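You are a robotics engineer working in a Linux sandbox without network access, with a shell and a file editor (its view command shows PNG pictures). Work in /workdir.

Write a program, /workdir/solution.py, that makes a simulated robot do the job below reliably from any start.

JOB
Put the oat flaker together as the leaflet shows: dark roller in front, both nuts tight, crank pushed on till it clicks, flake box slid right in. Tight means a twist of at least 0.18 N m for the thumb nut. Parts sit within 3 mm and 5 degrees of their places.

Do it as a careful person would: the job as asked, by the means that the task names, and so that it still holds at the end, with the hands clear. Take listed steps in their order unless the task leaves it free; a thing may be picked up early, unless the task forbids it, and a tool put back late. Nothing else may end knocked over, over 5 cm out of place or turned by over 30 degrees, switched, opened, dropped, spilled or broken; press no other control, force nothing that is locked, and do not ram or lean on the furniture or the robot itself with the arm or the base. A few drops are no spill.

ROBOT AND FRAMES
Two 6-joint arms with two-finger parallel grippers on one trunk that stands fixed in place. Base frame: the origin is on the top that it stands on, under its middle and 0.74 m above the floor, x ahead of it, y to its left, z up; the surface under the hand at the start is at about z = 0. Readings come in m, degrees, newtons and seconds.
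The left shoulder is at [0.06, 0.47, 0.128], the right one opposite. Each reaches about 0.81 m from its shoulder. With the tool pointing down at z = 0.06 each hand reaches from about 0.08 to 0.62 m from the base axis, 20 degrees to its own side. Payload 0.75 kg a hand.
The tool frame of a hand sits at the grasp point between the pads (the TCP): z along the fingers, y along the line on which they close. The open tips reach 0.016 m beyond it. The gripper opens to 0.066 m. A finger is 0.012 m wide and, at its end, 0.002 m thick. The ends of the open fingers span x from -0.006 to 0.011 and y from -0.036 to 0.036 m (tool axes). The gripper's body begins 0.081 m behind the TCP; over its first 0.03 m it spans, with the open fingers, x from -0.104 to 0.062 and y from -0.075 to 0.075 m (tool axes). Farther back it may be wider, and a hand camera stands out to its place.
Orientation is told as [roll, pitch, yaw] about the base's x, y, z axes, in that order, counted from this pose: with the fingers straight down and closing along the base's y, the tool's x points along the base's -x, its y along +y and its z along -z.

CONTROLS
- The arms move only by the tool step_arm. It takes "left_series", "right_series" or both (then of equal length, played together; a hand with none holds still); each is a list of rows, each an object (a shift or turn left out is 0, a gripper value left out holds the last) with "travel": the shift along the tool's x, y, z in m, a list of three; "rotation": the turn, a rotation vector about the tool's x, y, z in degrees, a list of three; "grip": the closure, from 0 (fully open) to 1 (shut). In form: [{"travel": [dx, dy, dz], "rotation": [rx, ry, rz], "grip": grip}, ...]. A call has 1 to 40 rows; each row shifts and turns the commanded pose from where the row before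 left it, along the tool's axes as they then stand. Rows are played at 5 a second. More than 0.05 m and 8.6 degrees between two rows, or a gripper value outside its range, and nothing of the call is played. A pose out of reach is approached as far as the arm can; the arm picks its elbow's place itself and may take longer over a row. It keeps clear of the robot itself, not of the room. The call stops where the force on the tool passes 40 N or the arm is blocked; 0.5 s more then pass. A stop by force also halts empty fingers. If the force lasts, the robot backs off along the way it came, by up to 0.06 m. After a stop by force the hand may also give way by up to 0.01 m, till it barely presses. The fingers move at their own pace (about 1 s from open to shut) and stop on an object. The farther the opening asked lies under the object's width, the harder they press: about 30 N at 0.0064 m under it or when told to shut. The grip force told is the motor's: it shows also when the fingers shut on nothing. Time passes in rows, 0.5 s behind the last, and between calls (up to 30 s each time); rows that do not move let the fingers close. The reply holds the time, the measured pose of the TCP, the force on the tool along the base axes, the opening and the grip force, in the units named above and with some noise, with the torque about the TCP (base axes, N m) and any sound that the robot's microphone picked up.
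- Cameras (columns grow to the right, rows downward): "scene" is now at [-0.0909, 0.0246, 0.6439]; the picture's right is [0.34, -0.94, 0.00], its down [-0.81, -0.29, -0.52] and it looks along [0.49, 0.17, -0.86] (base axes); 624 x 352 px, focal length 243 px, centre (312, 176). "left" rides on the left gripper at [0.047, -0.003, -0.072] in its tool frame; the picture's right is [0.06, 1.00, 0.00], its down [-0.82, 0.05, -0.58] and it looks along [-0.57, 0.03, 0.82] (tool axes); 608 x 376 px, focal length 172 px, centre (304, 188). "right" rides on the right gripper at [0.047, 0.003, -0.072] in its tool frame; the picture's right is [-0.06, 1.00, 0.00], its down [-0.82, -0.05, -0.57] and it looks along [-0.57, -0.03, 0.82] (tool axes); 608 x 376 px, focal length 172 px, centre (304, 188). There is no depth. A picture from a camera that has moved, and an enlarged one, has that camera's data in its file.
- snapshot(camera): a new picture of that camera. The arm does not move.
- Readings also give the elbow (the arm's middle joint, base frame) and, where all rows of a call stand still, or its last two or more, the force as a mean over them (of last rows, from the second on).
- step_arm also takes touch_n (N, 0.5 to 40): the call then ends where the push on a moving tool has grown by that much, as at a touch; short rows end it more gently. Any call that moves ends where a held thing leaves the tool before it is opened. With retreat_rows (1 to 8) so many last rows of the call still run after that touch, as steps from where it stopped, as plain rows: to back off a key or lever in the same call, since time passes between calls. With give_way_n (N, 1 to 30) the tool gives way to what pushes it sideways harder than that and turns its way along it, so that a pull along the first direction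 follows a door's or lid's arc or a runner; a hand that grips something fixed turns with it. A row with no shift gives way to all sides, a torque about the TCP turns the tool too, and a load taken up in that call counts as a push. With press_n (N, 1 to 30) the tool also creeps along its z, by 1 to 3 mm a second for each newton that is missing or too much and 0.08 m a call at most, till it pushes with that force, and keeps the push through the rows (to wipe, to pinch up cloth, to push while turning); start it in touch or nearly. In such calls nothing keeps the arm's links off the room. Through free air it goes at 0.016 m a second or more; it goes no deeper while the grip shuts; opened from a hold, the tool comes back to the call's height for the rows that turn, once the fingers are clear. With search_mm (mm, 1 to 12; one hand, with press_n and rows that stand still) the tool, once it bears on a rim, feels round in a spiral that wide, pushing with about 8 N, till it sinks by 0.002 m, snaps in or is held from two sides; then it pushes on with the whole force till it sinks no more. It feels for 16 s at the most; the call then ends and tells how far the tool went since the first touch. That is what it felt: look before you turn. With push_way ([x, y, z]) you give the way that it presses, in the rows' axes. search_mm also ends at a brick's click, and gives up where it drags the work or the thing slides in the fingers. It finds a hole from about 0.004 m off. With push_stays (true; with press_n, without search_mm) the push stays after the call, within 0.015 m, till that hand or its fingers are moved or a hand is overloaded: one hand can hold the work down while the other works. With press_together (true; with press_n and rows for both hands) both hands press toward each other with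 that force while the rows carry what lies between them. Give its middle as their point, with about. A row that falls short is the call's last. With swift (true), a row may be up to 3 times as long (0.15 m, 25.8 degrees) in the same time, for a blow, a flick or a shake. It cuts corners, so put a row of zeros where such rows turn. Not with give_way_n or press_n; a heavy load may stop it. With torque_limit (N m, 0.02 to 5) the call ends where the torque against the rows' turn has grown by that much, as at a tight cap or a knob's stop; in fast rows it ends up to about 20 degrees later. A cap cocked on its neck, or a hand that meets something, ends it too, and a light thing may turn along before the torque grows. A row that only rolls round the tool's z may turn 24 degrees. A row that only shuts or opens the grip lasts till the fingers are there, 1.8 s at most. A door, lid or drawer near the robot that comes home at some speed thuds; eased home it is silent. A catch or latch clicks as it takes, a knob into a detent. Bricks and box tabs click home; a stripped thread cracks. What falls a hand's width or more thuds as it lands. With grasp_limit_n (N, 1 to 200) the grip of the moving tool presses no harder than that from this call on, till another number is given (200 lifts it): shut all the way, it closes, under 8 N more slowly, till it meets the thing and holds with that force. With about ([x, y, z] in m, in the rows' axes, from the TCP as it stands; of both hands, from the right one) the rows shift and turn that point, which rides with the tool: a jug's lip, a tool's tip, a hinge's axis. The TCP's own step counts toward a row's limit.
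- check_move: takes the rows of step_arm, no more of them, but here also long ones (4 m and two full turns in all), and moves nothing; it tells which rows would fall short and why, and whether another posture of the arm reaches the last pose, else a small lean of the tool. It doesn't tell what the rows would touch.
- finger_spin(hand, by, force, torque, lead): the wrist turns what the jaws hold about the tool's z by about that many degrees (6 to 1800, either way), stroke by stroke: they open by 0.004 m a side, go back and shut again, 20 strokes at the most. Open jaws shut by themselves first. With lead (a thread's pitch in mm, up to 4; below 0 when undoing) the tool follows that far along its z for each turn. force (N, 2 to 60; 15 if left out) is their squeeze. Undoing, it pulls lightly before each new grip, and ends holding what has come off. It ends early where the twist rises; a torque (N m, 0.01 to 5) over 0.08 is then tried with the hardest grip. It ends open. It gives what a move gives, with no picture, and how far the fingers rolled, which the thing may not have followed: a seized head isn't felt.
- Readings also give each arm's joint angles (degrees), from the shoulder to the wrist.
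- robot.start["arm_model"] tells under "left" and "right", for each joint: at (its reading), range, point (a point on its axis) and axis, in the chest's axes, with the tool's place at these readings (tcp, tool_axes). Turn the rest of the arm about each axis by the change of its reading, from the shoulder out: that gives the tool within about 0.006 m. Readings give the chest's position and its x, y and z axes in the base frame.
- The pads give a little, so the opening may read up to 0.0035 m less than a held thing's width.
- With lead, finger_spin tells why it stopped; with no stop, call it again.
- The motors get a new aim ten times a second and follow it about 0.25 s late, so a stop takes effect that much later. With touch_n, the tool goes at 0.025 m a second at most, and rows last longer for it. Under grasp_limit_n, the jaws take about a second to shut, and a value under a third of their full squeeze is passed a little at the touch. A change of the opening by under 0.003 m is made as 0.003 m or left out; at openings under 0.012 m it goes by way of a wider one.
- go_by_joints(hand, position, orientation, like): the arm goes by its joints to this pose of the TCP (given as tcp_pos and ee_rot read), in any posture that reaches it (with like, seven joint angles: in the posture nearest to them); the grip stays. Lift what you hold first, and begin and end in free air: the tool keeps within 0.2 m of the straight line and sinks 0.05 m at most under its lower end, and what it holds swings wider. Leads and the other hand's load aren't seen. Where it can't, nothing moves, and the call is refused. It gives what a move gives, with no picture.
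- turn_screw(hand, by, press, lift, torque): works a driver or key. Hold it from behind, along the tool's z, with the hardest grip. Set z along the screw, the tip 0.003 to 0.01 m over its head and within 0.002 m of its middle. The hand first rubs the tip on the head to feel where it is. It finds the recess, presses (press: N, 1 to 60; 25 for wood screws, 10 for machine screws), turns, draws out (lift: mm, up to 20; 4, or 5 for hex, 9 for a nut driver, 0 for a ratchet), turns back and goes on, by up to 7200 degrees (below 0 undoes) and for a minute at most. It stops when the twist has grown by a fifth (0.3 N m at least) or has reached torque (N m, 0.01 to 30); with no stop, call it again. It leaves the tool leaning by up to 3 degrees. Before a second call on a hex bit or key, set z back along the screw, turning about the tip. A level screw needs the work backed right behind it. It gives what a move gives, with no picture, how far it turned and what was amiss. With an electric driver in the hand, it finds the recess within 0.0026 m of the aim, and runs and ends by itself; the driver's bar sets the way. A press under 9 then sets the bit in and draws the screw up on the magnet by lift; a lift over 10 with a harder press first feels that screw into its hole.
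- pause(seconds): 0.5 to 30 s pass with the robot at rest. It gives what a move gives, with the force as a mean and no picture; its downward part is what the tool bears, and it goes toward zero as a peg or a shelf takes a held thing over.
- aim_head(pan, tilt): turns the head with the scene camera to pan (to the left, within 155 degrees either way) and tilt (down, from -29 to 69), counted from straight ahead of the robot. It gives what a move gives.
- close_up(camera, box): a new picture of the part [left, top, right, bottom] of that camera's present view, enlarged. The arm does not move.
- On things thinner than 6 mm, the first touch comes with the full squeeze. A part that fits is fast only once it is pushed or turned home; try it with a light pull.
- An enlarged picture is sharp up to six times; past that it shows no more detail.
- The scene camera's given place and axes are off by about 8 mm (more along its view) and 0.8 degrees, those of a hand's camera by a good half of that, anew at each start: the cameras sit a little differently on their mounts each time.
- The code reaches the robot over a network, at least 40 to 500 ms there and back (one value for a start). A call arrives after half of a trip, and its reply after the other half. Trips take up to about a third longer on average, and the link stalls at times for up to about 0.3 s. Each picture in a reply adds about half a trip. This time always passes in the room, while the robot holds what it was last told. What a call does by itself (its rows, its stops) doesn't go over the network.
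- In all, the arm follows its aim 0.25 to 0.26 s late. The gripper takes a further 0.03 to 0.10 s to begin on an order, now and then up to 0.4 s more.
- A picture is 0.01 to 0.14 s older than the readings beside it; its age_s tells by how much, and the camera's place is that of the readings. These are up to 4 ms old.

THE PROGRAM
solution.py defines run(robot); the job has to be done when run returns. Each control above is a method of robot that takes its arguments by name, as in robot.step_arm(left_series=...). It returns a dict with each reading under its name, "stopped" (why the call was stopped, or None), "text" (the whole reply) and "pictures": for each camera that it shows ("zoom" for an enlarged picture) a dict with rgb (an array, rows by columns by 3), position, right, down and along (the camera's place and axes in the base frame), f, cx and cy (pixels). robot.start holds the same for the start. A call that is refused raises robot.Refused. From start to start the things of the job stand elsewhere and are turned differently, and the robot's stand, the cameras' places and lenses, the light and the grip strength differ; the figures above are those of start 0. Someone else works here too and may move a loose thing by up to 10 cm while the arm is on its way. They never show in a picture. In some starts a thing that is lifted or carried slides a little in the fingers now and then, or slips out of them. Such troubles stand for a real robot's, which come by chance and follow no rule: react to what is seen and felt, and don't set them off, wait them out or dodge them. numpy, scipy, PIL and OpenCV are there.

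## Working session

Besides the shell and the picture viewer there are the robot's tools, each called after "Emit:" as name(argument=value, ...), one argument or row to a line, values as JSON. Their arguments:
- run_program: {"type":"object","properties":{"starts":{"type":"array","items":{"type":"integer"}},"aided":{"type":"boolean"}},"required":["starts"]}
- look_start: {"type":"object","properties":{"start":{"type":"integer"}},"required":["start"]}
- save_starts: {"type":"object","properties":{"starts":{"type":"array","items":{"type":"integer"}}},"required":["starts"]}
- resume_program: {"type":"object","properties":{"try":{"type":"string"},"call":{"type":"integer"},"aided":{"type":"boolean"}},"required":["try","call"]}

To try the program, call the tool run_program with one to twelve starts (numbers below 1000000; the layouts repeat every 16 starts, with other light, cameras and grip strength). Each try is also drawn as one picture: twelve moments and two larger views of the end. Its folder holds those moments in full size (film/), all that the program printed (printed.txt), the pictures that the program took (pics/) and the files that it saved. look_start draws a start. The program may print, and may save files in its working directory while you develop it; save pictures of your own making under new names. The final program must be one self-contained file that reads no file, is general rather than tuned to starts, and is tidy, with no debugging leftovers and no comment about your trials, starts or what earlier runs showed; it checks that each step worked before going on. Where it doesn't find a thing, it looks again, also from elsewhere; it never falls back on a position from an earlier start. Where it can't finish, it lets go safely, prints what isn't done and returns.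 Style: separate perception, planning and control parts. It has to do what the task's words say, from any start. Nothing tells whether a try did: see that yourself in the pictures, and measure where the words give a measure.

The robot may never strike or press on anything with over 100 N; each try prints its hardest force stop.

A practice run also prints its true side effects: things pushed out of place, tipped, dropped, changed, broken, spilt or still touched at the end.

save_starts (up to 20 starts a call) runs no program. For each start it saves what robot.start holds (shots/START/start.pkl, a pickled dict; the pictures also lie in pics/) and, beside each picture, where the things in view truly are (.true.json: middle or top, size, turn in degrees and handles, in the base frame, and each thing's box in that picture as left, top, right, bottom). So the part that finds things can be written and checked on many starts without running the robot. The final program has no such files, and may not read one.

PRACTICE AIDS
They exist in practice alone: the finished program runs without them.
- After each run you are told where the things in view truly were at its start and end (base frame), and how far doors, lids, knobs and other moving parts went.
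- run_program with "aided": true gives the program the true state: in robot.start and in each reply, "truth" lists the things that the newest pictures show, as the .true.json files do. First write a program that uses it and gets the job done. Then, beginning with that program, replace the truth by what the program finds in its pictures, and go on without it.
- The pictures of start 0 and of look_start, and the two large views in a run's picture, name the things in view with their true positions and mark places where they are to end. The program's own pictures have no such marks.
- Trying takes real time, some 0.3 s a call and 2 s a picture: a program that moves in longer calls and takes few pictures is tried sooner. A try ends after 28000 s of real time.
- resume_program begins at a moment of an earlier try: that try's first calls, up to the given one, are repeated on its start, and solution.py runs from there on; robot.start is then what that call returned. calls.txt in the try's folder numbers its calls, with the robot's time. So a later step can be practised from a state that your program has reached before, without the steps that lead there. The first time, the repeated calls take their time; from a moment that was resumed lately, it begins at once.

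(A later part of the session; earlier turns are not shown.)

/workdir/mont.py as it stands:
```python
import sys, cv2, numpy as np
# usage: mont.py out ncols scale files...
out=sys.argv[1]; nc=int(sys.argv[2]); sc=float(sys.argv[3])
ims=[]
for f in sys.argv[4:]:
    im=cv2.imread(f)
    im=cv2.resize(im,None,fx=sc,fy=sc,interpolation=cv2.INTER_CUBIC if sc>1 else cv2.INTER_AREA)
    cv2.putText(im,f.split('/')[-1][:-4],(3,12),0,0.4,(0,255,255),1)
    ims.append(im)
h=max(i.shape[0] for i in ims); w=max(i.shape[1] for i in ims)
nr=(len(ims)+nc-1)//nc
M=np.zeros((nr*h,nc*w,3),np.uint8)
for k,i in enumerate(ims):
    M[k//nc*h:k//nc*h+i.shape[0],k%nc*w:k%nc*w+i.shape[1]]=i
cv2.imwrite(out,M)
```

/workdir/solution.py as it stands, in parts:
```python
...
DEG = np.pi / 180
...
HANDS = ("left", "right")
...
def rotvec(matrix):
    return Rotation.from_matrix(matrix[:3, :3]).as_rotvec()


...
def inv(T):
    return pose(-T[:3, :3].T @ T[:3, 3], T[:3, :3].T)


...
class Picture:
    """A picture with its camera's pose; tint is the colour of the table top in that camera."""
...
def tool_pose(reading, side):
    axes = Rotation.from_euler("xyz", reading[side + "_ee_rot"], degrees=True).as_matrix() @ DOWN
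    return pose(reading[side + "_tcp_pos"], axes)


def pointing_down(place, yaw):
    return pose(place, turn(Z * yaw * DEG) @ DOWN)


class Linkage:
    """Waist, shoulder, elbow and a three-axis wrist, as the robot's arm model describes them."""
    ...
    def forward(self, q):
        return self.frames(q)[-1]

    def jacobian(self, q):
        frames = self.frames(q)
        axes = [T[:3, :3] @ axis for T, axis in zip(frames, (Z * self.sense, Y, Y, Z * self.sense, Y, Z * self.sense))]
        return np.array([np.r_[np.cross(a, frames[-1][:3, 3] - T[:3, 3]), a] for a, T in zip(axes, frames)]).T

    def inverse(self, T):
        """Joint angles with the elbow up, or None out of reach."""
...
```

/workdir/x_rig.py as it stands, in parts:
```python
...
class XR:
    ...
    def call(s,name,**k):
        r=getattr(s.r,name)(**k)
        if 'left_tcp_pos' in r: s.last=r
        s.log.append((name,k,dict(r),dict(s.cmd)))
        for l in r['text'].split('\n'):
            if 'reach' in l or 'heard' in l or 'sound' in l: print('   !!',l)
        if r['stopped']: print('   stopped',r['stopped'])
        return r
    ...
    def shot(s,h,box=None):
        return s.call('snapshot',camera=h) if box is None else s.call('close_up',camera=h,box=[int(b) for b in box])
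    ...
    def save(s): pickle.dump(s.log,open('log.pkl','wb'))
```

View /workdir/start0/pics/000_scene.png

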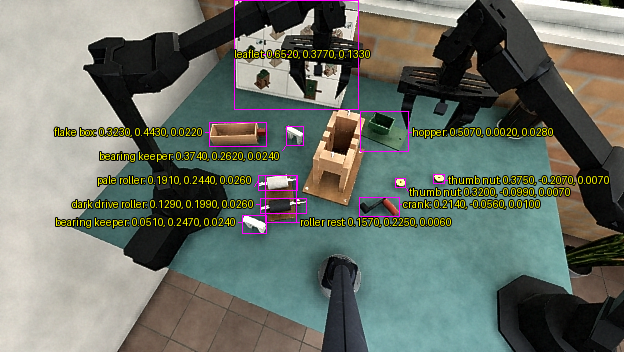

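```bash
cd /workdir && cat shots/9/pics/*scene*.true.json | head -c 4000; echo; ls shots/9/pics runs/006_start9 runs/006_start9/pics | head -120; cat t7.py t8.py; python - <<'E'
import pickle
s=pickle.load(open('/workdir/shots/9/start.pkl','rb'))
print(s.keys()); print(s['arm_model']); print(s['text'])
E
```

```text
{"time_s": 0.0, "things": [{"name": "dark drive roller", "centre": [0.216, 0.128, 0.026], "size": [0.036, 0.036, 0.129], "yaw": -171.0, "tilt": 90, "foot_top_z": [0.007, 0.045], "box": [269, 158, 315, 172]}, {"name": "pale roller", "centre": [0.289, 0.149, 0.026], "size": [0.036, 0.036, 0.112], "yaw": -171.0, "tilt": 90, "foot_top_z": [0.007, 0.045], "box": [272, 136, 310, 149]}, {"name": "bearing keeper", "centre": [0.296, -0.139, 0.024], "size": [0.016, 0.06, 0.048], "yaw": 73.0, "tilt": 0, "foot_top_z": [0.0, 0.048], "box": [383, 145, 398, 169]}, {"name": "bearing keeper", "centre": [0.383, 0.165, 0.024], "size": [0.016, 0.06, 0.048], "yaw": 144.0, "tilt": 0, "foot_top_z": [0.0, 0.048], "box": [284, 105, 301, 127]}, {"name": "hopper", "centre": [0.451, -0.207, 0.028], "size": [0.094, 0.18, 0.056], "yaw": 84.0, "tilt": 0, "foot_top_z": [0.0, 0.056], "box": [393, 99, 430, 151]}, {"name": "flake box", "centre": [0.335, 0.316, 0.022], "size": [0.058, 0.178, 0.044], "yaw": 14.0, "tilt": 0, "foot_top_z": [0.0, 0.044], "box": [208, 109, 271, 134]}, {"name": "thumb nut", "centre": [0.225, -0.212, 0.007], "size": [0.026, 0.025, 0.014], "yaw": -105.0, "tilt": 0, "foot_top_z": [0.0, 0.014], "box": [407, 182, 418, 192]}, {"name": "thumb nut", "centre": [0.286, -0.198, 0.007], "size": [0.026, 0.025, 0.014], "yaw": -107.0, "tilt": 0, "foot_top_z": [0.0, 0.014], "box": [403, 163, 413, 172]}, {"name": "crank", "centre": [0.092, -0.227, 0.01], "size": [0.082, 0.02, 0.078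], "yaw": 27.0, "tilt": 90, "foot_top_z": [-0.001, 0.02], "box": [405, 217, 428, 256]}, {"name": "lid", "centre": [0.62, -0.58, 0.167], "size": [0.1, 0.1, 0.025], "yaw": -90.0, "tilt": 0, "foot_top_z": [0.154, 0.18], "box": [553, 55, 597, 76]}, {"name": "leaflet", "centre": [0.535, 0.15, 0.133], "size": [0.42, 0.193, 0.265], "yaw": -91.0, "tilt": 0, "foot_top_z": [0.0, 0.265], "box": [235, 0, 394, 116]}, {"name": "glass storage jar", "centre": [0.62, -0.58, 0.082], "size": [0.1, 0.1, 0.164], "yaw": -90.0, "tilt": 0, "foot_top_z": [0.0, 0.164], "box": [510, 69, 586, 114]}]}
runs/006_start9:
calls.txt
film
film.png
log.pkl
pics
printed.txt
solution.py

runs/006_start9/pics:
000_left.json
000_left.png
000_right.json
000_right.png
000_scene.json
000_scene.png
002_right.json
002_right.png
003_scene.json
003_scene.png
004_zoom.json
004_zoom.png
006_right.json
006_right.png
008_right.json
008_right.png
010_right.json
010_right.png
014_right.json
014_right.png
015_scene.json
015_scene.png
016_zoom.json
016_zoom.png
018_right.json
018_right.png
019_scene.json
019_scene.png
020_zoom.json
020_zoom.png
023_right.json
023_right.png
024_zoom.json
024_zoom.png
028_right.json
028_right.png
029_zoom.json
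029_zoom.png
033_right.json
033_right.png
034_zoom.json
034_zoom.png
035_right.json
035_right.png
036_zoom.json
036_zoom.png
039_right.json
039_right.png
040_zoom.json
040_zoom.png
042_right.json
042_right.png
045_right.json
045_right.png
047_right.json
047_right.png
049_right.json
049_right.png
052_right.json
052_right.png
054_right.json
054_right.png
056_right.json
056_right.png
059_right.json
059_right.png
061_right.json
061_right.png
063_right.json
063_right.png
066_right.json
066_right.png
068_right.json
068_right.png
071_right.json
071_right.png
073_right.json
073_right.png
077_left.json
077_left.png
079_left.json
079_left.png
082_left.json
082_left.png
084_left.json
084_left.png
087_left.json
087_left.png
088_left.json
088_left.png
089_zoom.json
089_zoom.png
091_left.json
091_left.png
094_left.json
094_left.png
096_left.json
096_left.png
098_left.json
098_left.png
101_left.json
101_left.png
103_left.json
103_left.png
105_left.json
105_left.png
108_scene.json
108_scene.png
109_zoom.json
109_zoom.png
from dimfit import *
MOUNT={'left':pose(np.array([47.4,-2.9,-71.6])*MM,turn(np.array([-28.07,-26.46,83.60])*DEG)),'right':pose(np.array([47.4,2.9,-71.6])*MM,turn(np.array([-26.85,-28.54,90.19])*DEG))}
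B=pose([0.265,-0.044,0]); F=make_fingers(.066); Fs=make_fingers(.066,False)
data=[]; ims=[]; mounts={}
for run in ('004','006'):
  log=pickle.load(open(f'runs/{run}_start9/log.pkl','rb'))
  if run=='004': continue
  for n,k,r,c in log:
    if 'left_tcp_pos' in r: last=r
    if n=='snapshot' and k['camera']!='scene':
        h=k['camera']; d=r['pictures'][h]
        if last[h+'_width']<0.06: continue
        if h not in mounts:
            f=fit_shape([Picture(d,MOUNT[h])],Fs,np.eye(4),spread(4,.01),widths=(8,6,4,2,1,1)); mounts[h]=inv(f.pose)@MOUNT[h]; print(h,fmt(gap(np.eye(4),f.pose)),f.support)
        Tr=Picture(d).camera@inv(MOUNT[h]); p=Picture(d,Tr@mounts[h]); scr=[(F,Tr,2*MM)]
        if not p.shows(p.project(apply(B,[0,0,.08]))): continue
        f=catch_body(p,B,scr); Tt=B@inv(f.pose)@Tr
        print(h,Tr[:3,3].round(2),np.round(last[h+'_joint angles']),fmt(gap(Tr,Tt)),'%.2f %d'%(f.support,f.count))
        data.append(dict(h=h,Tr=Tr,Tt=Tt,fit=f,p=p,scr=scr,last=last,cmd=c[h]))
for d in data: d.pop('scr')
pickle.dump((data,mounts),open('tmp/d6.pkl','wb'))
from dimfit import *
data,mounts=pickle.load(open('tmp/d6.pkl','rb'))
data=[d for d in data if d['fit'].support>0.85]
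F=make_fingers(.066)
def m_body(T=8,Zs=94,Hw=140,Hb=152,Hs=168,S=18.6,w=5.6,wc=8.6,ch=8,Px0=-125,Px1=89,Py=70,A=90,Wi=31,Wo=47,B=62,Zb=101,Sx=76,sr=3):
    pieces = [block((Px0,Px1), (-Py,Py), (0, T), "wood")]
    for side in ((Wi, Wo), (-Wo, -Wi)):
        outlines = [oblong((-A, A), (T, Zs)),[(w-S, Zs), (S-w, Zs), (S-w, Hw - ch), (S-wc, Hw),(wc-S, Hw), (w-S, Hw - ch)]]
        for end in (1, -1):
            outlines.append([((S+w) * end, Zs), (A * end, Zs), (A * end, Hw),((S+wc) * end, Hw), ((S+w) * end, Hw - ch)])
        pieces += [prism(outline, 1, side, "wood") for outline in outlines]
    pieces += [block((-A, -B), (-Wi, Wi), (Zb, Hb), "wood"),block((B, A), (-Wi, Wi), (T, Hb), "wood")]
    pieces += [rod(2, (x, 0), sr, (Hb, Hs), "steel") for x in (-Sx, Sx)]
    return pieces,[]
views=[[d['p'],d['fit'].pose,[(F,d['Tr'],2*MM)]] for d in data]
for f in ['004_start9/pics/035_zoom','004_start9/pics/039_zoom','004_start9/pics/052_zoom','004_start9/pics/055_zoom','004_start9/pics/059_zoom','003_start9/pics/011_zoom','006_start9/pics/109_zoom']:
    p=loadpic('runs/'+f+'.png'); r=catch_body(p,pose([0.265,-0.044,0]),[]); print(f,'%.2f'%r.support,fmt(gap(np.eye(4),r.pose))); views.append([p,r.pose])
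P=dict(T=8,Zs=94,Hw=140,Hb=152,Hs=168,S=18.6,w=5.6,wc=8.6,ch=8,Px0=-125,Px1=89,Py=70,A=90,Wi=31,Wo=47,B=62,Zb=101,Sx=76,sr=3)
P,sh=dimfit(m_body,P,[k for k in P if k not in('A','Hw')],views,iters=(1.5,1,.8,.7))
# distortion / centre
num=np.zeros((4,4)); g=np.zeros(4)
for v in views[:len(data)]:
    tr=Trace(v[0],sh,v[1],v[2],4); miss,w,rate=tr.match(v[1],.8); xy=(tr.pixels-(v[0].cx,v[0].cy))/v[0].f; r2=(xy**2).sum(1)
    J=np.c_[(tr.across*xy).sum(1)*r2*v[0].f,(tr.across*xy).sum(1)*v[0].f,tr.across]
    K=np.linalg.solve(rate.T@(rate*w[:,None]),rate.T@(J*w[:,None])); Jr=J-rate@K
    num+=Jr.T@(Jr*w[:,None]); g+=Jr.T@(w*miss)
print('k1,f,cx,cy',np.linalg.solve(num,g),np.sqrt(np.diag(np.linalg.inv(num)))*.5)
for d,v in zip(data,views): d['Tt']=pose([0.265,-0.044,0])@inv(v[1])@d['Tr']
pickle.dump((data,mounts),open('tmp/d6b.pkl','wb'))
dict_keys(['stopped', 'text', 'time_s', 'left_tcp_pos', 'left_ee_rot', 'left_contact_force', 'left_wrist_torque', 'left_width', 'left_finger_force', 'left_joint angles', 'left_elbow', 'right_tcp_pos', 'right_ee_rot', 'right_contact_force', 'right_wrist_torque', 'right_width', 'right_finger_force', 'right_joint angles', 'right_elbow', 'chest position', 'chest axes', 'head pan, tilt', 'pictures', 'arm_model'])
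{'left': {'at': [0.09, -2.91, 0.0, 82.1, -0.06, 101.33, 0.0], 'range': [[-175.0, 175.0], [-104.0, 70.0], [0.0, 0.0], [2.0, 178.0], [-175.0, 175.0], [-105.0, 126.0], [-175.0, 175.0]], 'point': [[0.06, 0.47, -0.048], [0.06, 0.47, 0.0], [0.06, 0.47, 0.0], [0.1043, 0.4699, 0.3027], [0.3007, 0.4696, 0.3402], [0.3989, 0.4695, 0.359], [0.398, 0.4696, 0.2542]], 'axis': [[0.0, 0.0, -1.0], [0.0016, 1.0, 0.0], [0.0, 0.0, 0.0], [0.0016, 1.0, 0.0], [-0.9822, 0.0015, -0.1876], [0.0014, 1.0, 0.001], [0.009, -0.001, 1.0]], 'slides': [False, False, False, False, False, False, False], 'tcp': [0.3972, 0.4697, 0.1592], 'tool_axes': [[-1.0, 0.0006, 0.0082], [0.0006, 1.0, 0.001], [-0.0082, 0.001, -1.0]]}, 'right': {'at': [17.79, -9.82, 0.0, 88.81, -0.07, 101.4, 17.7], 'range': [[-175.0, 175.0], [-104.0, 70.0], [0.0, 0.0], [2.0, 178.0], [-175.0, 175.0], [-105.0, 126.0], [-175.0, 175.0]], 'point': [[0.06, -0.47, -0.048], [0.06, -0.47, 0.0], [0.06, -0.47, 0.0], [0.0672, -0.4677, 0.3058], [0.2541, -0.4077, 0.344], [0.3476, -0.3778, 0.3631], [0.3469, -0.3781, 0.2583]], 'axis': [[0.0, 0.0, 1.0], [-0.3055, 0.9522, 0.0], [0.0, 0.0, 0.0], [-0.3055, 0.9522, 0.0], [0.9347, 0.2998, 0.1909], [-0.3052, 0.9523, -0.0011], [-0.0062, -0.0032, -1.0]], 'slides': [False, False, False, False, False, False, False], 'tcp': [0.3464, -0.3784, 0.1633], 'tool_axes': [[-1.0, -0.0004, 0.0054], [-0.0005, 1.0, -0.0032], [-0.0054, -0.0032, -1.0]]}}
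time_s: 0.0
left_tcp_pos: [0.3971, 0.4698, 0.2872]
left_ee_rot: [0.1, 0.5, 0.0]
left_contact_force: [-0.3, -0.4, 0.3]
left_wrist_torque: [-0.01, 0.0, 0.01]
left_width: 0.0661
left_finger_force: 0.0
left_joint angles: [0.1, -2.9, 0.0, 82.1, -0.1, 101.3, 0.0]
left_elbow: [0.1041, 0.4699, 0.431]
right_tcp_pos: [0.3467, -0.3782, 0.2913]
right_ee_rot: [-0.2, 0.3, 0.0]
right_contact_force: [0.2, -0.2, 1.3]
right_wrist_torque: [-0.01, 0.01, -0.01]
right_width: 0.0661
right_finger_force: 0.1
right_joint angles: [17.8, -9.8, 0.0, 88.8, -0.1, 101.4, 17.7]
right_elbow: [0.067, -0.4681, 0.4341]
chest position: [0.0, 0.0002, 0.1279]
chest axes: [[1.0, 0.0004, 0.0], [-0.0004, 1.0, 0.0], [0.0, 0.0, 1.0]]
head pan, tilt: [11.7, 64.1]
```

```bash
cd /workdir && python mont.py tmp/a.png 3 1 runs/006_start9/pics/{047_right,049_right,056_right,059_right,084_left,087_left,033_right,039_right,042_right}.png && ls runs/004_start9/pics | grep png | tr '\n' ' '; ls runs/003_start9/pics | grep png | tr '\n' ' '; cat runs/006_start9/calls.txt | head -20
```

```text
000_left.png 000_right.png 000_scene.png 034_left.png 035_zoom.png 038_left.png 039_zoom.png 041_left.png 042_zoom.png 044_left.png 045_zoom.png 048_left.png 049_zoom.png 051_right.png 052_zoom.png 054_right.png 055_zoom.png 058_right.png 059_zoom.png 061_right.png 062_zoom.png 000_left.png 000_right.png 000_scene.png 002_scene.png 003_zoom.png 004_zoom.png 005_zoom.png 006_zoom.png 007_zoom.png 008_zoom.png 009_zoom.png 011_zoom.png 012_zoom.png 013_zoom.png 014_zoom.png 015_zoom.png 016_zoom.png 1 2.2 s step_arm
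2 2.2 s snapshot
3 2.4 s snapshot
4 2.7 s close_up
5 3.9 s step_arm
6 4.2 s snapshot
7 5.2 s step_arm
8 5.3 s snapshot
9 6.3 s step_arm
10 6.4 s snapshot
11 8.0 s step_arm
12 10.4 s step_arm
13 10.5 s snapshot
14 10.6 s snapshot
15 10.7 s close_up
16 14.6 s step_arm
17 14.6 s snapshot
18 14.8 s snapshot
19 14.9 s close_up
20 17.3 s step_arm
```

View /workdir/tmp/a.png

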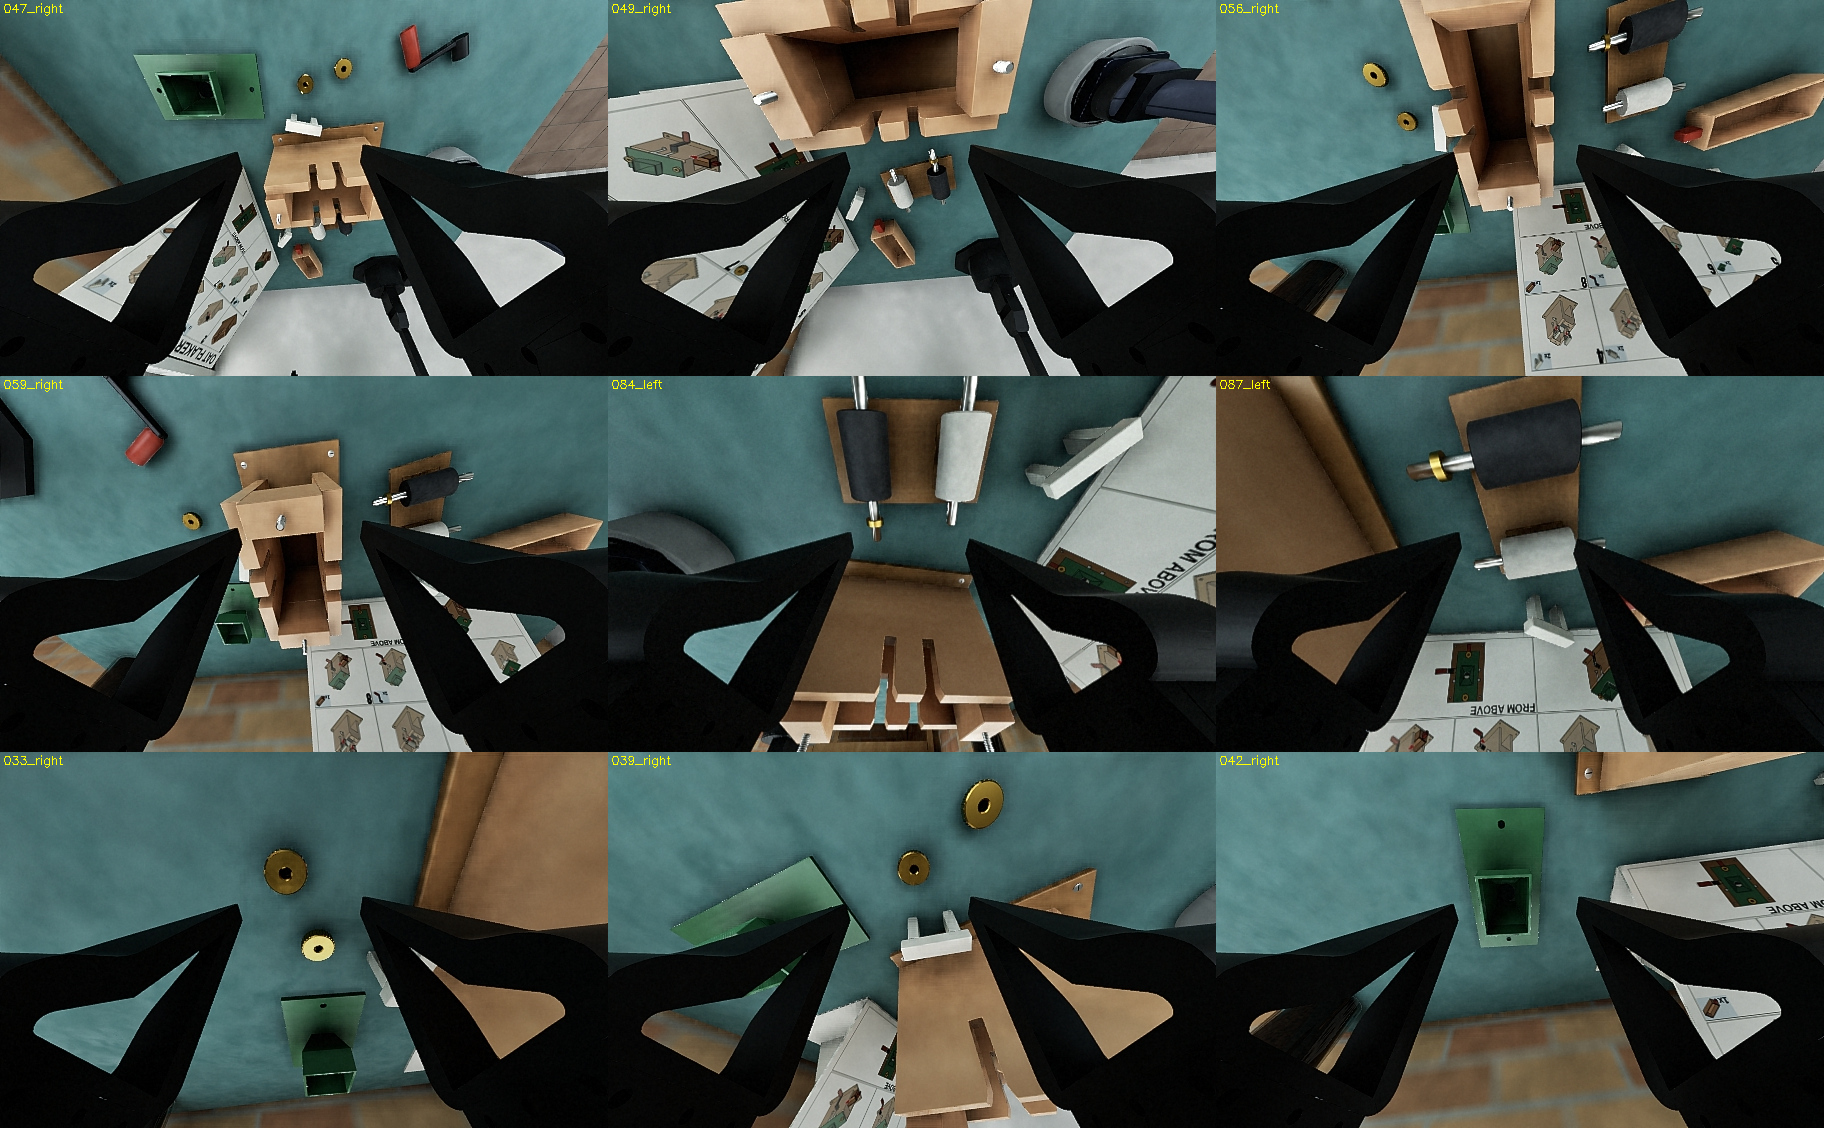

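```bash
cd /workdir && rm tmp/d6.pkl && cat > k1.py <<'E'
from dev import *
for run in ('004','006'):
  log=pickle.load(open(f'runs/{run}_start9/log.pkl','rb'))
  s=pickle.load(open('shots/9/start.pkl','rb'))
  for h in HANDS:
    k=Linkage(s,h); A=[];B=[];Q=[]
    for e in log:
        if len(e)<4 or e[0]!='step_arm' or h+'_series' not in e[1] or not isinstance(e[3],dict): continue
        r=e[2]; q=k.inverse(tool_pose(r,h)); qc=k.inverse(e[3][h])
        if q is None or qc is None: continue
        tau=k.jacobian(q).T@np.r_[r[h+'_contact_force'],r[h+'_wrist_torque']]
        A.append(q-qc);B.append(tau);Q.append(q)
    if len(A)<5: continue
    A=np.array(A);B=np.array(B)
    print(run,h,len(A))
    for j in range(6):
        ok=abs(A[:,j])<0.05
        c=np.polyfit(A[ok,j],B[ok,j],1); print(j,c,np.std(B[ok,j]-np.polyval(c,A[ok,j])).round(3),'tau range',B[ok,j].min().round(2),B[ok,j].max().round(2),'dq',(A[ok,j].min()/DEG).round(2),(A[ok,j].max()/DEG).round(2))
print(log[1][2]['text'])
E
python k1.py
cat > x_run.py <<'E'
def run(robot):
    x=XR(robot)
    rows={}
    for h,sg in zip(HANDS,(1,-1)):
        k=x.kin[h]; q0=k.inverse(x.cmd[h]); q1=k.inverse(pointing_down([0.27,0.42*sg,0.29],-70*sg)); rows[h]=[]
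        for t in list(np.linspace(0,1,17)[1:])+[1,1]:
            T=k.forward(q0+t*(q1-q0)); D=inv(x.cmd[h])@T; x.cmd[h]=T
            rows[h].append({'travel':D[:3,3].tolist(),'rotation':(rotvec(D)/DEG).tolist()})
    x.call('step_arm',left_series=rows['left'],right_series=rows['right'])
    x.call('aim_head',pan=0,tilt=58)
    x.shot('left'); x.shot('right')
    p=Picture(x.shot('scene')['pictures']['scene'])
    for i in range(3):
        for j in range(3):
            x.shot('scene',[78+156*j,20+88*i,78+156*(j+1),20+88*(i+1)])
    print(x.last['text'])
    x.save()
E
cat src/10*.py src/20*.py src/30*.py src/50*.py x_rig.py x_run.py > solution.py
```

```text
006 left 13
0 [39.6849 -0.2375] 0.181 tau range -0.55 0.27 dq -0.04 0.53
1 [8.8423 0.049 ] 0.33 tau range -0.43 0.75 dq -0.8 2.33
2 [114.3477   0.0308] 0.578 tau range -1.25 1.61 dq -0.54 0.49
3 [11.9582  0.1418] 0.11 tau range -0.29 0.16 dq -1.18 -0.23
4 [17.2507 -0.02  ] 0.667 tau range -1.04 1.26 dq -0.23 0.59
5 [ 1.8021 -0.0041] 0.016 tau range -0.03 0.04 dq -0.26 0.72
006 right 29
0 [16.015  -0.0686] 0.21 tau range -0.4 0.52 dq -0.45 1.45
1 [-12.9806   0.1297] 0.336 tau range -0.64 0.97 dq -0.77 2.51
2 [107.4579  -0.3137] 0.876 tau range -1.78 1.74 dq -0.64 1.12
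3 [-2.4044 -0.005 ] 0.118 tau range -0.2 0.28 dq -1.7 1.55
4 [-59.2331   0.2156] 0.67 tau range -1.13 1.32 dq -0.67 0.48
5 [ 0.9723 -0.007 ] 0.03 tau range -0.06 0.06 dq -0.36 0.83
time_s: 2.2
left_tcp_pos: [0.3972, 0.47, 0.287]
left_ee_rot: [0.2, 0.5, 0.0]
left_contact_force: [1.1, -1.0, 0.9]
left_wrist_torque: [0.0, 0.09, -0.02]
left_width: 0.0661
left_finger_force: 0.0
left_joint angles: [0.1, -2.9, 0.0, 82.1, -0.2, 101.3, 0.0]
left_elbow: [0.1041, 0.4699, 0.431]
right_tcp_pos: [0.2001, -0.2514, 0.1998]
right_ee_rot: [-0.6, -0.1, -0.1]
right_contact_force: [1.5, 1.4, 2.2]
right_wrist_torque: [-0.11, 0.08, -0.03]
right_width: 0.0661
right_finger_force: 0.1
right_joint angles: [57.6, -18.2, 0.0, 114.4, -0.3, 84.3, 57.7]
right_elbow: [0.04, -0.5009, 0.4322]
right joints allow a turn about the tool's z of: [110.0, -230.0]
chest position: [0.0, 0.0002, 0.1279]
chest axes: [[1.0, 0.0, 0.0], [0.0, 1.0, 0.0], [0.0, 0.0, 1.0]]
head pan, tilt: [11.7, 64.1]
```

Emit:
run_program(
  starts=[0,1,2,3],
)

```text
start 0: the program ran to its end; ended at 12 s after 14 calls; force stops 0; side effects: none; picture: runs/007_start0/film.png
truly, at the start (base frame, m): dark drive roller middle [0.129, 0.199, 0.026], turned -151.0 degrees; pale roller middle [0.191, 0.244, 0.026], turned -151.0 degrees; bearing keeper middle [0.374, 0.262, 0.024], turned -14.0 degrees; bearing keeper middle [0.051, 0.247, 0.024], turned 177.0 degrees; hopper middle [0.507, 0.002, 0.028], turned -10.0 degrees; flake box middle [0.323, 0.443, 0.022], turned 22.0 degrees; thumb nut middle [0.375, -0.207, 0.007], turned -119.0 degrees; thumb nut middle [0.32, -0.099, 0.007], turned -139.0 degrees; crank middle [0.214, -0.056, 0.01], turned -37.0 degrees; roller rest middle [0.157, 0.225,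 0.006], turned -61.0 degrees; leaflet middle [0.652, 0.377, 0.133], turned -86.0 degrees
truly, at the end (base frame, m): dark drive roller middle [0.129, 0.199, 0.026], turned -151.0 degrees; pale roller middle [0.191, 0.244, 0.026], turned -151.0 degrees; bearing keeper middle [0.374, 0.262, 0.024], turned -14.0 degrees; bearing keeper middle [0.051, 0.247, 0.024], turned 177.0 degrees; hopper middle [0.507, 0.002, 0.028], turned -10.0 degrees; flake box middle [0.323, 0.443, 0.022], turned 22.0 degrees; thumb nut middle [0.375, -0.207, 0.007], turned -119.0 degrees; thumb nut middle [0.32, -0.099, 0.007], turned -139.0 degrees; crank middle [0.214, -0.056, 0.01], turned -37.0 degrees; roller rest middle [0.157, 0.225, 0.006], turned -61.0 degrees; lid middle [0.67, -0.43, 0.167], turned -90.0 degrees; leaflet middle [0.652, 0.377, 0.133], turned -86.0 degrees
time_s: 5.9
left_tcp_pos: [0.271, 0.4186, 0.2875]
left_ee_rot: [-0.8, -0.3, -70.1]
left_contact_force: [3.6, -1.4, 2.1]
left_wrist_torque: [0.0, 0.11, 0.0]
left_width: 0.066
left_finger_force: 0.1
left_joint angles: [13.0, -25.3, 0.0, 103.3, 0.7, 102.6, -57.0]
left_elbow: [-0.013, 0.487, 0.425]
right_tcp_pos: [0.272, -0.4229, 0.2899]
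right_ee_rot: [0.9, -0.4, 69.8]
right_contact_force: [3.2, 1.6, 2.0]
right_wrist_torque: [-0.03, 0.07, -0.03]
right_width: 0.066
right_finger_force: 0.1
right_joint angles: [11.8, -25.2, 0.0, 102.7, 0.8, 103.0, -57.9]
right_elbow: [-0.012, -0.4851, 0.425]
chest position: [0.0001, -0.0001, 0.1281]
chest axes: [[1.0, 0.0, 0.0], [0.0, 1.0, 0.0], [0.0, 0.0, 1.0]]
head pan, tilt: [0.1, 58.1]

start 1: the program ran to its end; ended at 9 s after 14 calls; force stops 0; side effects: none; picture: runs/007_start1/film.png
truly, at the start (base frame, m): dark drive roller middle [0.162, 0.228, 0.026], turned -158.0 degrees; pale roller middle [0.229, 0.265, 0.026], turned -158.0 degrees; bearing keeper middle [0.503, 0.252, 0.024], turned 120.0 degrees; bearing keeper middle [0.514, 0.159, 0.024], turned -126.0 degrees; hopper middle [0.442, -0.169, 0.028], turned -171.0 degrees; flake box middle [0.298, 0.465, 0.022], turned -121.0 degrees; thumb nut middle [0.321, -0.08, 0.007], turned -58.0 degrees; thumb nut middle [0.241, -0.164, 0.007], turned 146.0 degrees; crank middle [0.157, 0.036, 0.01], turned 13.0 degrees; roller rest middle [0.193, 0.25, 0.006], turned -68.0 degrees; leaflet middle [0.693, 0.353, 0.133], turned -97.0 degrees
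truly, at the end (base frame, m): dark drive roller middle [0.162, 0.228, 0.026], turned -158.0 degrees; pale roller middle [0.229, 0.265, 0.026], turned -158.0 degrees; bearing keeper middle [0.503, 0.252, 0.024], turned 120.0 degrees; bearing keeper middle [0.514, 0.159, 0.024], turned -126.0 degrees; hopper middle [0.442, -0.169, 0.028], turned -171.0 degrees; flake box middle [0.298, 0.465, 0.022], turned -121.0 degrees; thumb nut middle [0.321, -0.08, 0.007], turned -58.0 degrees; thumb nut middle [0.241, -0.164, 0.007], turned 146.0 degrees; crank middle [0.157, 0.036, 0.01], turned 13.0 degrees; roller rest middle [0.193, 0.25, 0.006], turned -68.0 degrees
time_s: 5.5
left_tcp_pos: [0.2729, 0.4192, 0.289]
left_ee_rot: [-0.1, -0.2, -69.7]
left_contact_force: [2.1, 0.0, 1.4]
left_wrist_torque: [-0.01, -0.08, 0.03]
left_width: 0.0661
left_finger_force: 0.1
left_joint angles: [13.3, -25.3, 0.0, 102.9, 0.2, 102.3, -56.5]
left_elbow: [-0.012, 0.487, 0.4249]
right_tcp_pos: [0.2707, -0.4215, 0.2874]
right_ee_rot: [0.9, -0.7, 69.7]
right_contact_force: [1.9, 0.6, 2.0]
right_wrist_torque: [-0.04, 0.13, -0.07]
right_width: 0.0661
right_finger_force: 0.0
right_joint angles: [12.0, -25.5, 0.0, 103.5, 1.1, 102.5, -57.5]
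right_elbow: [-0.0141, -0.486, 0.4241]
chest position: [-0.0001, -0.0, 0.128]
chest axes: [[1.0, 0.0, 0.0], [0.0, 1.0, 0.0], [0.0, 0.0, 1.0]]
head pan, tilt: [0.1, 58.1]

start 2: the program ran to its end; ended at 10 s after 14 calls; force stops 0; side effects: none; picture: runs/007_start2/film.png
truly, at the start (base frame, m): dark drive roller middle [0.307, 0.231, 0.026], turned -172.0 degrees; pale roller middle [0.381, 0.25, 0.026], turned -172.0 degrees; bearing keeper middle [0.106, 0.106, 0.024], turned 170.0 degrees; bearing keeper middle [0.463, 0.029, 0.024], turned 119.0 degrees; hopper middle [0.489, -0.099, 0.028], turned 58.0 degrees; flake box middle [0.356, 0.482, 0.022], turned -13.0 degrees; thumb nut middle [0.142, -0.188, 0.007], turned -61.0 degrees; thumb nut middle [0.339, -0.154, 0.007], turned 14.0 degrees; crank middle [0.231, -0.079, 0.01], turned -31.0 degrees; roller rest middle [0.342, 0.245, 0.006], turned -82.0 degrees; leaflet middle [0.579, 0.313, 0.133], turned -88.0 degrees
truly, at the end (base frame, m): dark drive roller middle [0.307, 0.231, 0.026], turned -172.0 degrees; pale roller middle [0.381, 0.25, 0.026], turned -172.0 degrees; bearing keeper middle [0.106, 0.106, 0.024], turned 170.0 degrees; bearing keeper middle [0.463, 0.029, 0.024], turned 119.0 degrees; hopper middle [0.489, -0.099, 0.028], turned 58.0 degrees; flake box middle [0.356, 0.482, 0.022], turned -13.0 degrees; thumb nut middle [0.142, -0.188, 0.007], turned -61.0 degrees; thumb nut middle [0.339, -0.154, 0.007], turned 14.0 degrees; crank middle [0.231, -0.079, 0.01], turned -31.0 degrees; roller rest middle [0.342, 0.245, 0.006], turned -82.0 degrees; leaflet middle [0.579, 0.313, 0.133], turned -88.0 degrees; lid middle [0.67, -0.43, 0.167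], turned -90.0 degrees
time_s: 5.8
left_tcp_pos: [0.2716, 0.4197, 0.29]
left_ee_rot: [-0.8, -0.2, -69.8]
left_contact_force: [2.6, -1.0, 1.3]
left_wrist_torque: [0.03, 0.08, -0.03]
left_width: 0.066
left_finger_force: 0.1
left_joint angles: [12.8, -25.1, 0.0, 102.6, 0.6, 103.0, -56.9]
left_elbow: [-0.012, 0.4858, 0.425]
right_tcp_pos: [0.2715, -0.421, 0.2871]
right_ee_rot: [0.8, -0.5, 69.7]
right_contact_force: [1.9, 1.0, 1.2]
right_wrist_torque: [-0.03, 0.05, 0.01]
right_width: 0.066
right_finger_force: 0.1
right_joint angles: [12.3, -25.5, 0.0, 103.5, 0.8, 102.4, -57.3]
right_elbow: [-0.013, -0.4861, 0.4249]
chest position: [-0.0, 0.0002, 0.128]
chest axes: [[1.0, 0.0, 0.0], [0.0, 1.0, 0.0], [0.0, 0.0, 1.0]]
head pan, tilt: [0.1, 58.0]

start 3: the program ran to its end; ended at 9 s after 14 calls; force stops 0; side effects: none; picture: runs/007_start3/film.png
truly, at the start (base frame, m): dark drive roller middle [0.181, 0.108, 0.026], turned 176.0 degrees; pale roller middle [0.258, 0.11, 0.026], turned 176.0 degrees; bearing keeper middle [0.275, 0.267, 0.024], turned 50.0 degrees; bearing keeper middle [0.372, 0.256, 0.024], turned -21.0 degrees; hopper middle [0.422, -0.245, 0.028], turned 110.0 degrees; flake box middle [0.14, 0.29, 0.022], turned -56.0 degrees; thumb nut middle [0.192, -0.28, 0.007], turned -64.0 degrees; thumb nut middle [0.274, -0.342, 0.007], turned -51.0 degrees; crank middle [0.102, -0.183, 0.01], turned 16.0 degrees; roller rest middle [0.218, 0.113, 0.006], turned -94.0 degrees; leaflet middle [0.528, 0.094, 0.133], turned -94.0 degrees
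truly, at the end (base frame, m): dark drive roller middle [0.181, 0.108, 0.026], turned 176.0 degrees; pale roller middle [0.258, 0.11, 0.026], turned 176.0 degrees; bearing keeper middle [0.275, 0.267, 0.024], turned 50.0 degrees; bearing keeper middle [0.372, 0.256, 0.024], turned -21.0 degrees; hopper middle [0.422, -0.245, 0.028], turned 110.0 degrees; flake box middle [0.14, 0.29, 0.022], turned -56.0 degrees; thumb nut middle [0.192, -0.28, 0.007], turned -64.0 degrees; thumb nut middle [0.274, -0.342, 0.007], turned -51.0 degrees; crank middle [0.102, -0.183, 0.01], turned 16.0 degrees; lid middle [0.62, -0.58, 0.167], turned -90.0 degrees; roller rest middle [0.218, 0.113, 0.006], turned -94.0 degrees; glass storage jar middle [0.62, -0.58, 0.082], turned -90.0 degrees
time_s: 5.5
left_tcp_pos: [0.27, 0.4209, 0.288]
left_ee_rot: [-0.6, -0.5, -69.7]
left_contact_force: [2.3, -1.0, 1.7]
left_wrist_torque: [-0.03, 0.05, -0.01]
left_width: 0.066
left_finger_force: 0.1
left_joint angles: [12.5, -25.8, 0.0, 103.5, 0.7, 102.5, -57.1]
left_elbow: [-0.0151, 0.4869, 0.4241]
right_tcp_pos: [0.273, -0.4197, 0.2882]
right_ee_rot: [0.5, -0.2, 69.8]
right_contact_force: [3.3, 0.0, 1.1]
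right_wrist_torque: [0.08, -0.05, -0.02]
right_width: 0.066
right_finger_force: 0.1
right_joint angles: [13.0, -25.1, 0.0, 103.0, 0.4, 102.5, -56.7]
right_elbow: [-0.0121, -0.486, 0.4249]
chest position: [0.0001, -0.0001, 0.1282]
chest axes: [[1.0, 0.0, 0.0], [0.0, 1.0, 0.0], [0.0, 0.0, 1.0]]
head pan, tilt: [0.1, 57.9]
```

```bash
ls /workdir/runs
```

```text
002_start1
003_start9
004_start9
005_start9
006_start9
007_start0
007_start1
007_start2
007_start3
```

```bash
cd /workdir && sed -i "/print(x.last\['text'\])/d" x_run.py && cat src/10*.py src/20*.py src/30*.py src/50*.py x_rig.py x_run.py > solution.py
```

```text
(no output)
```

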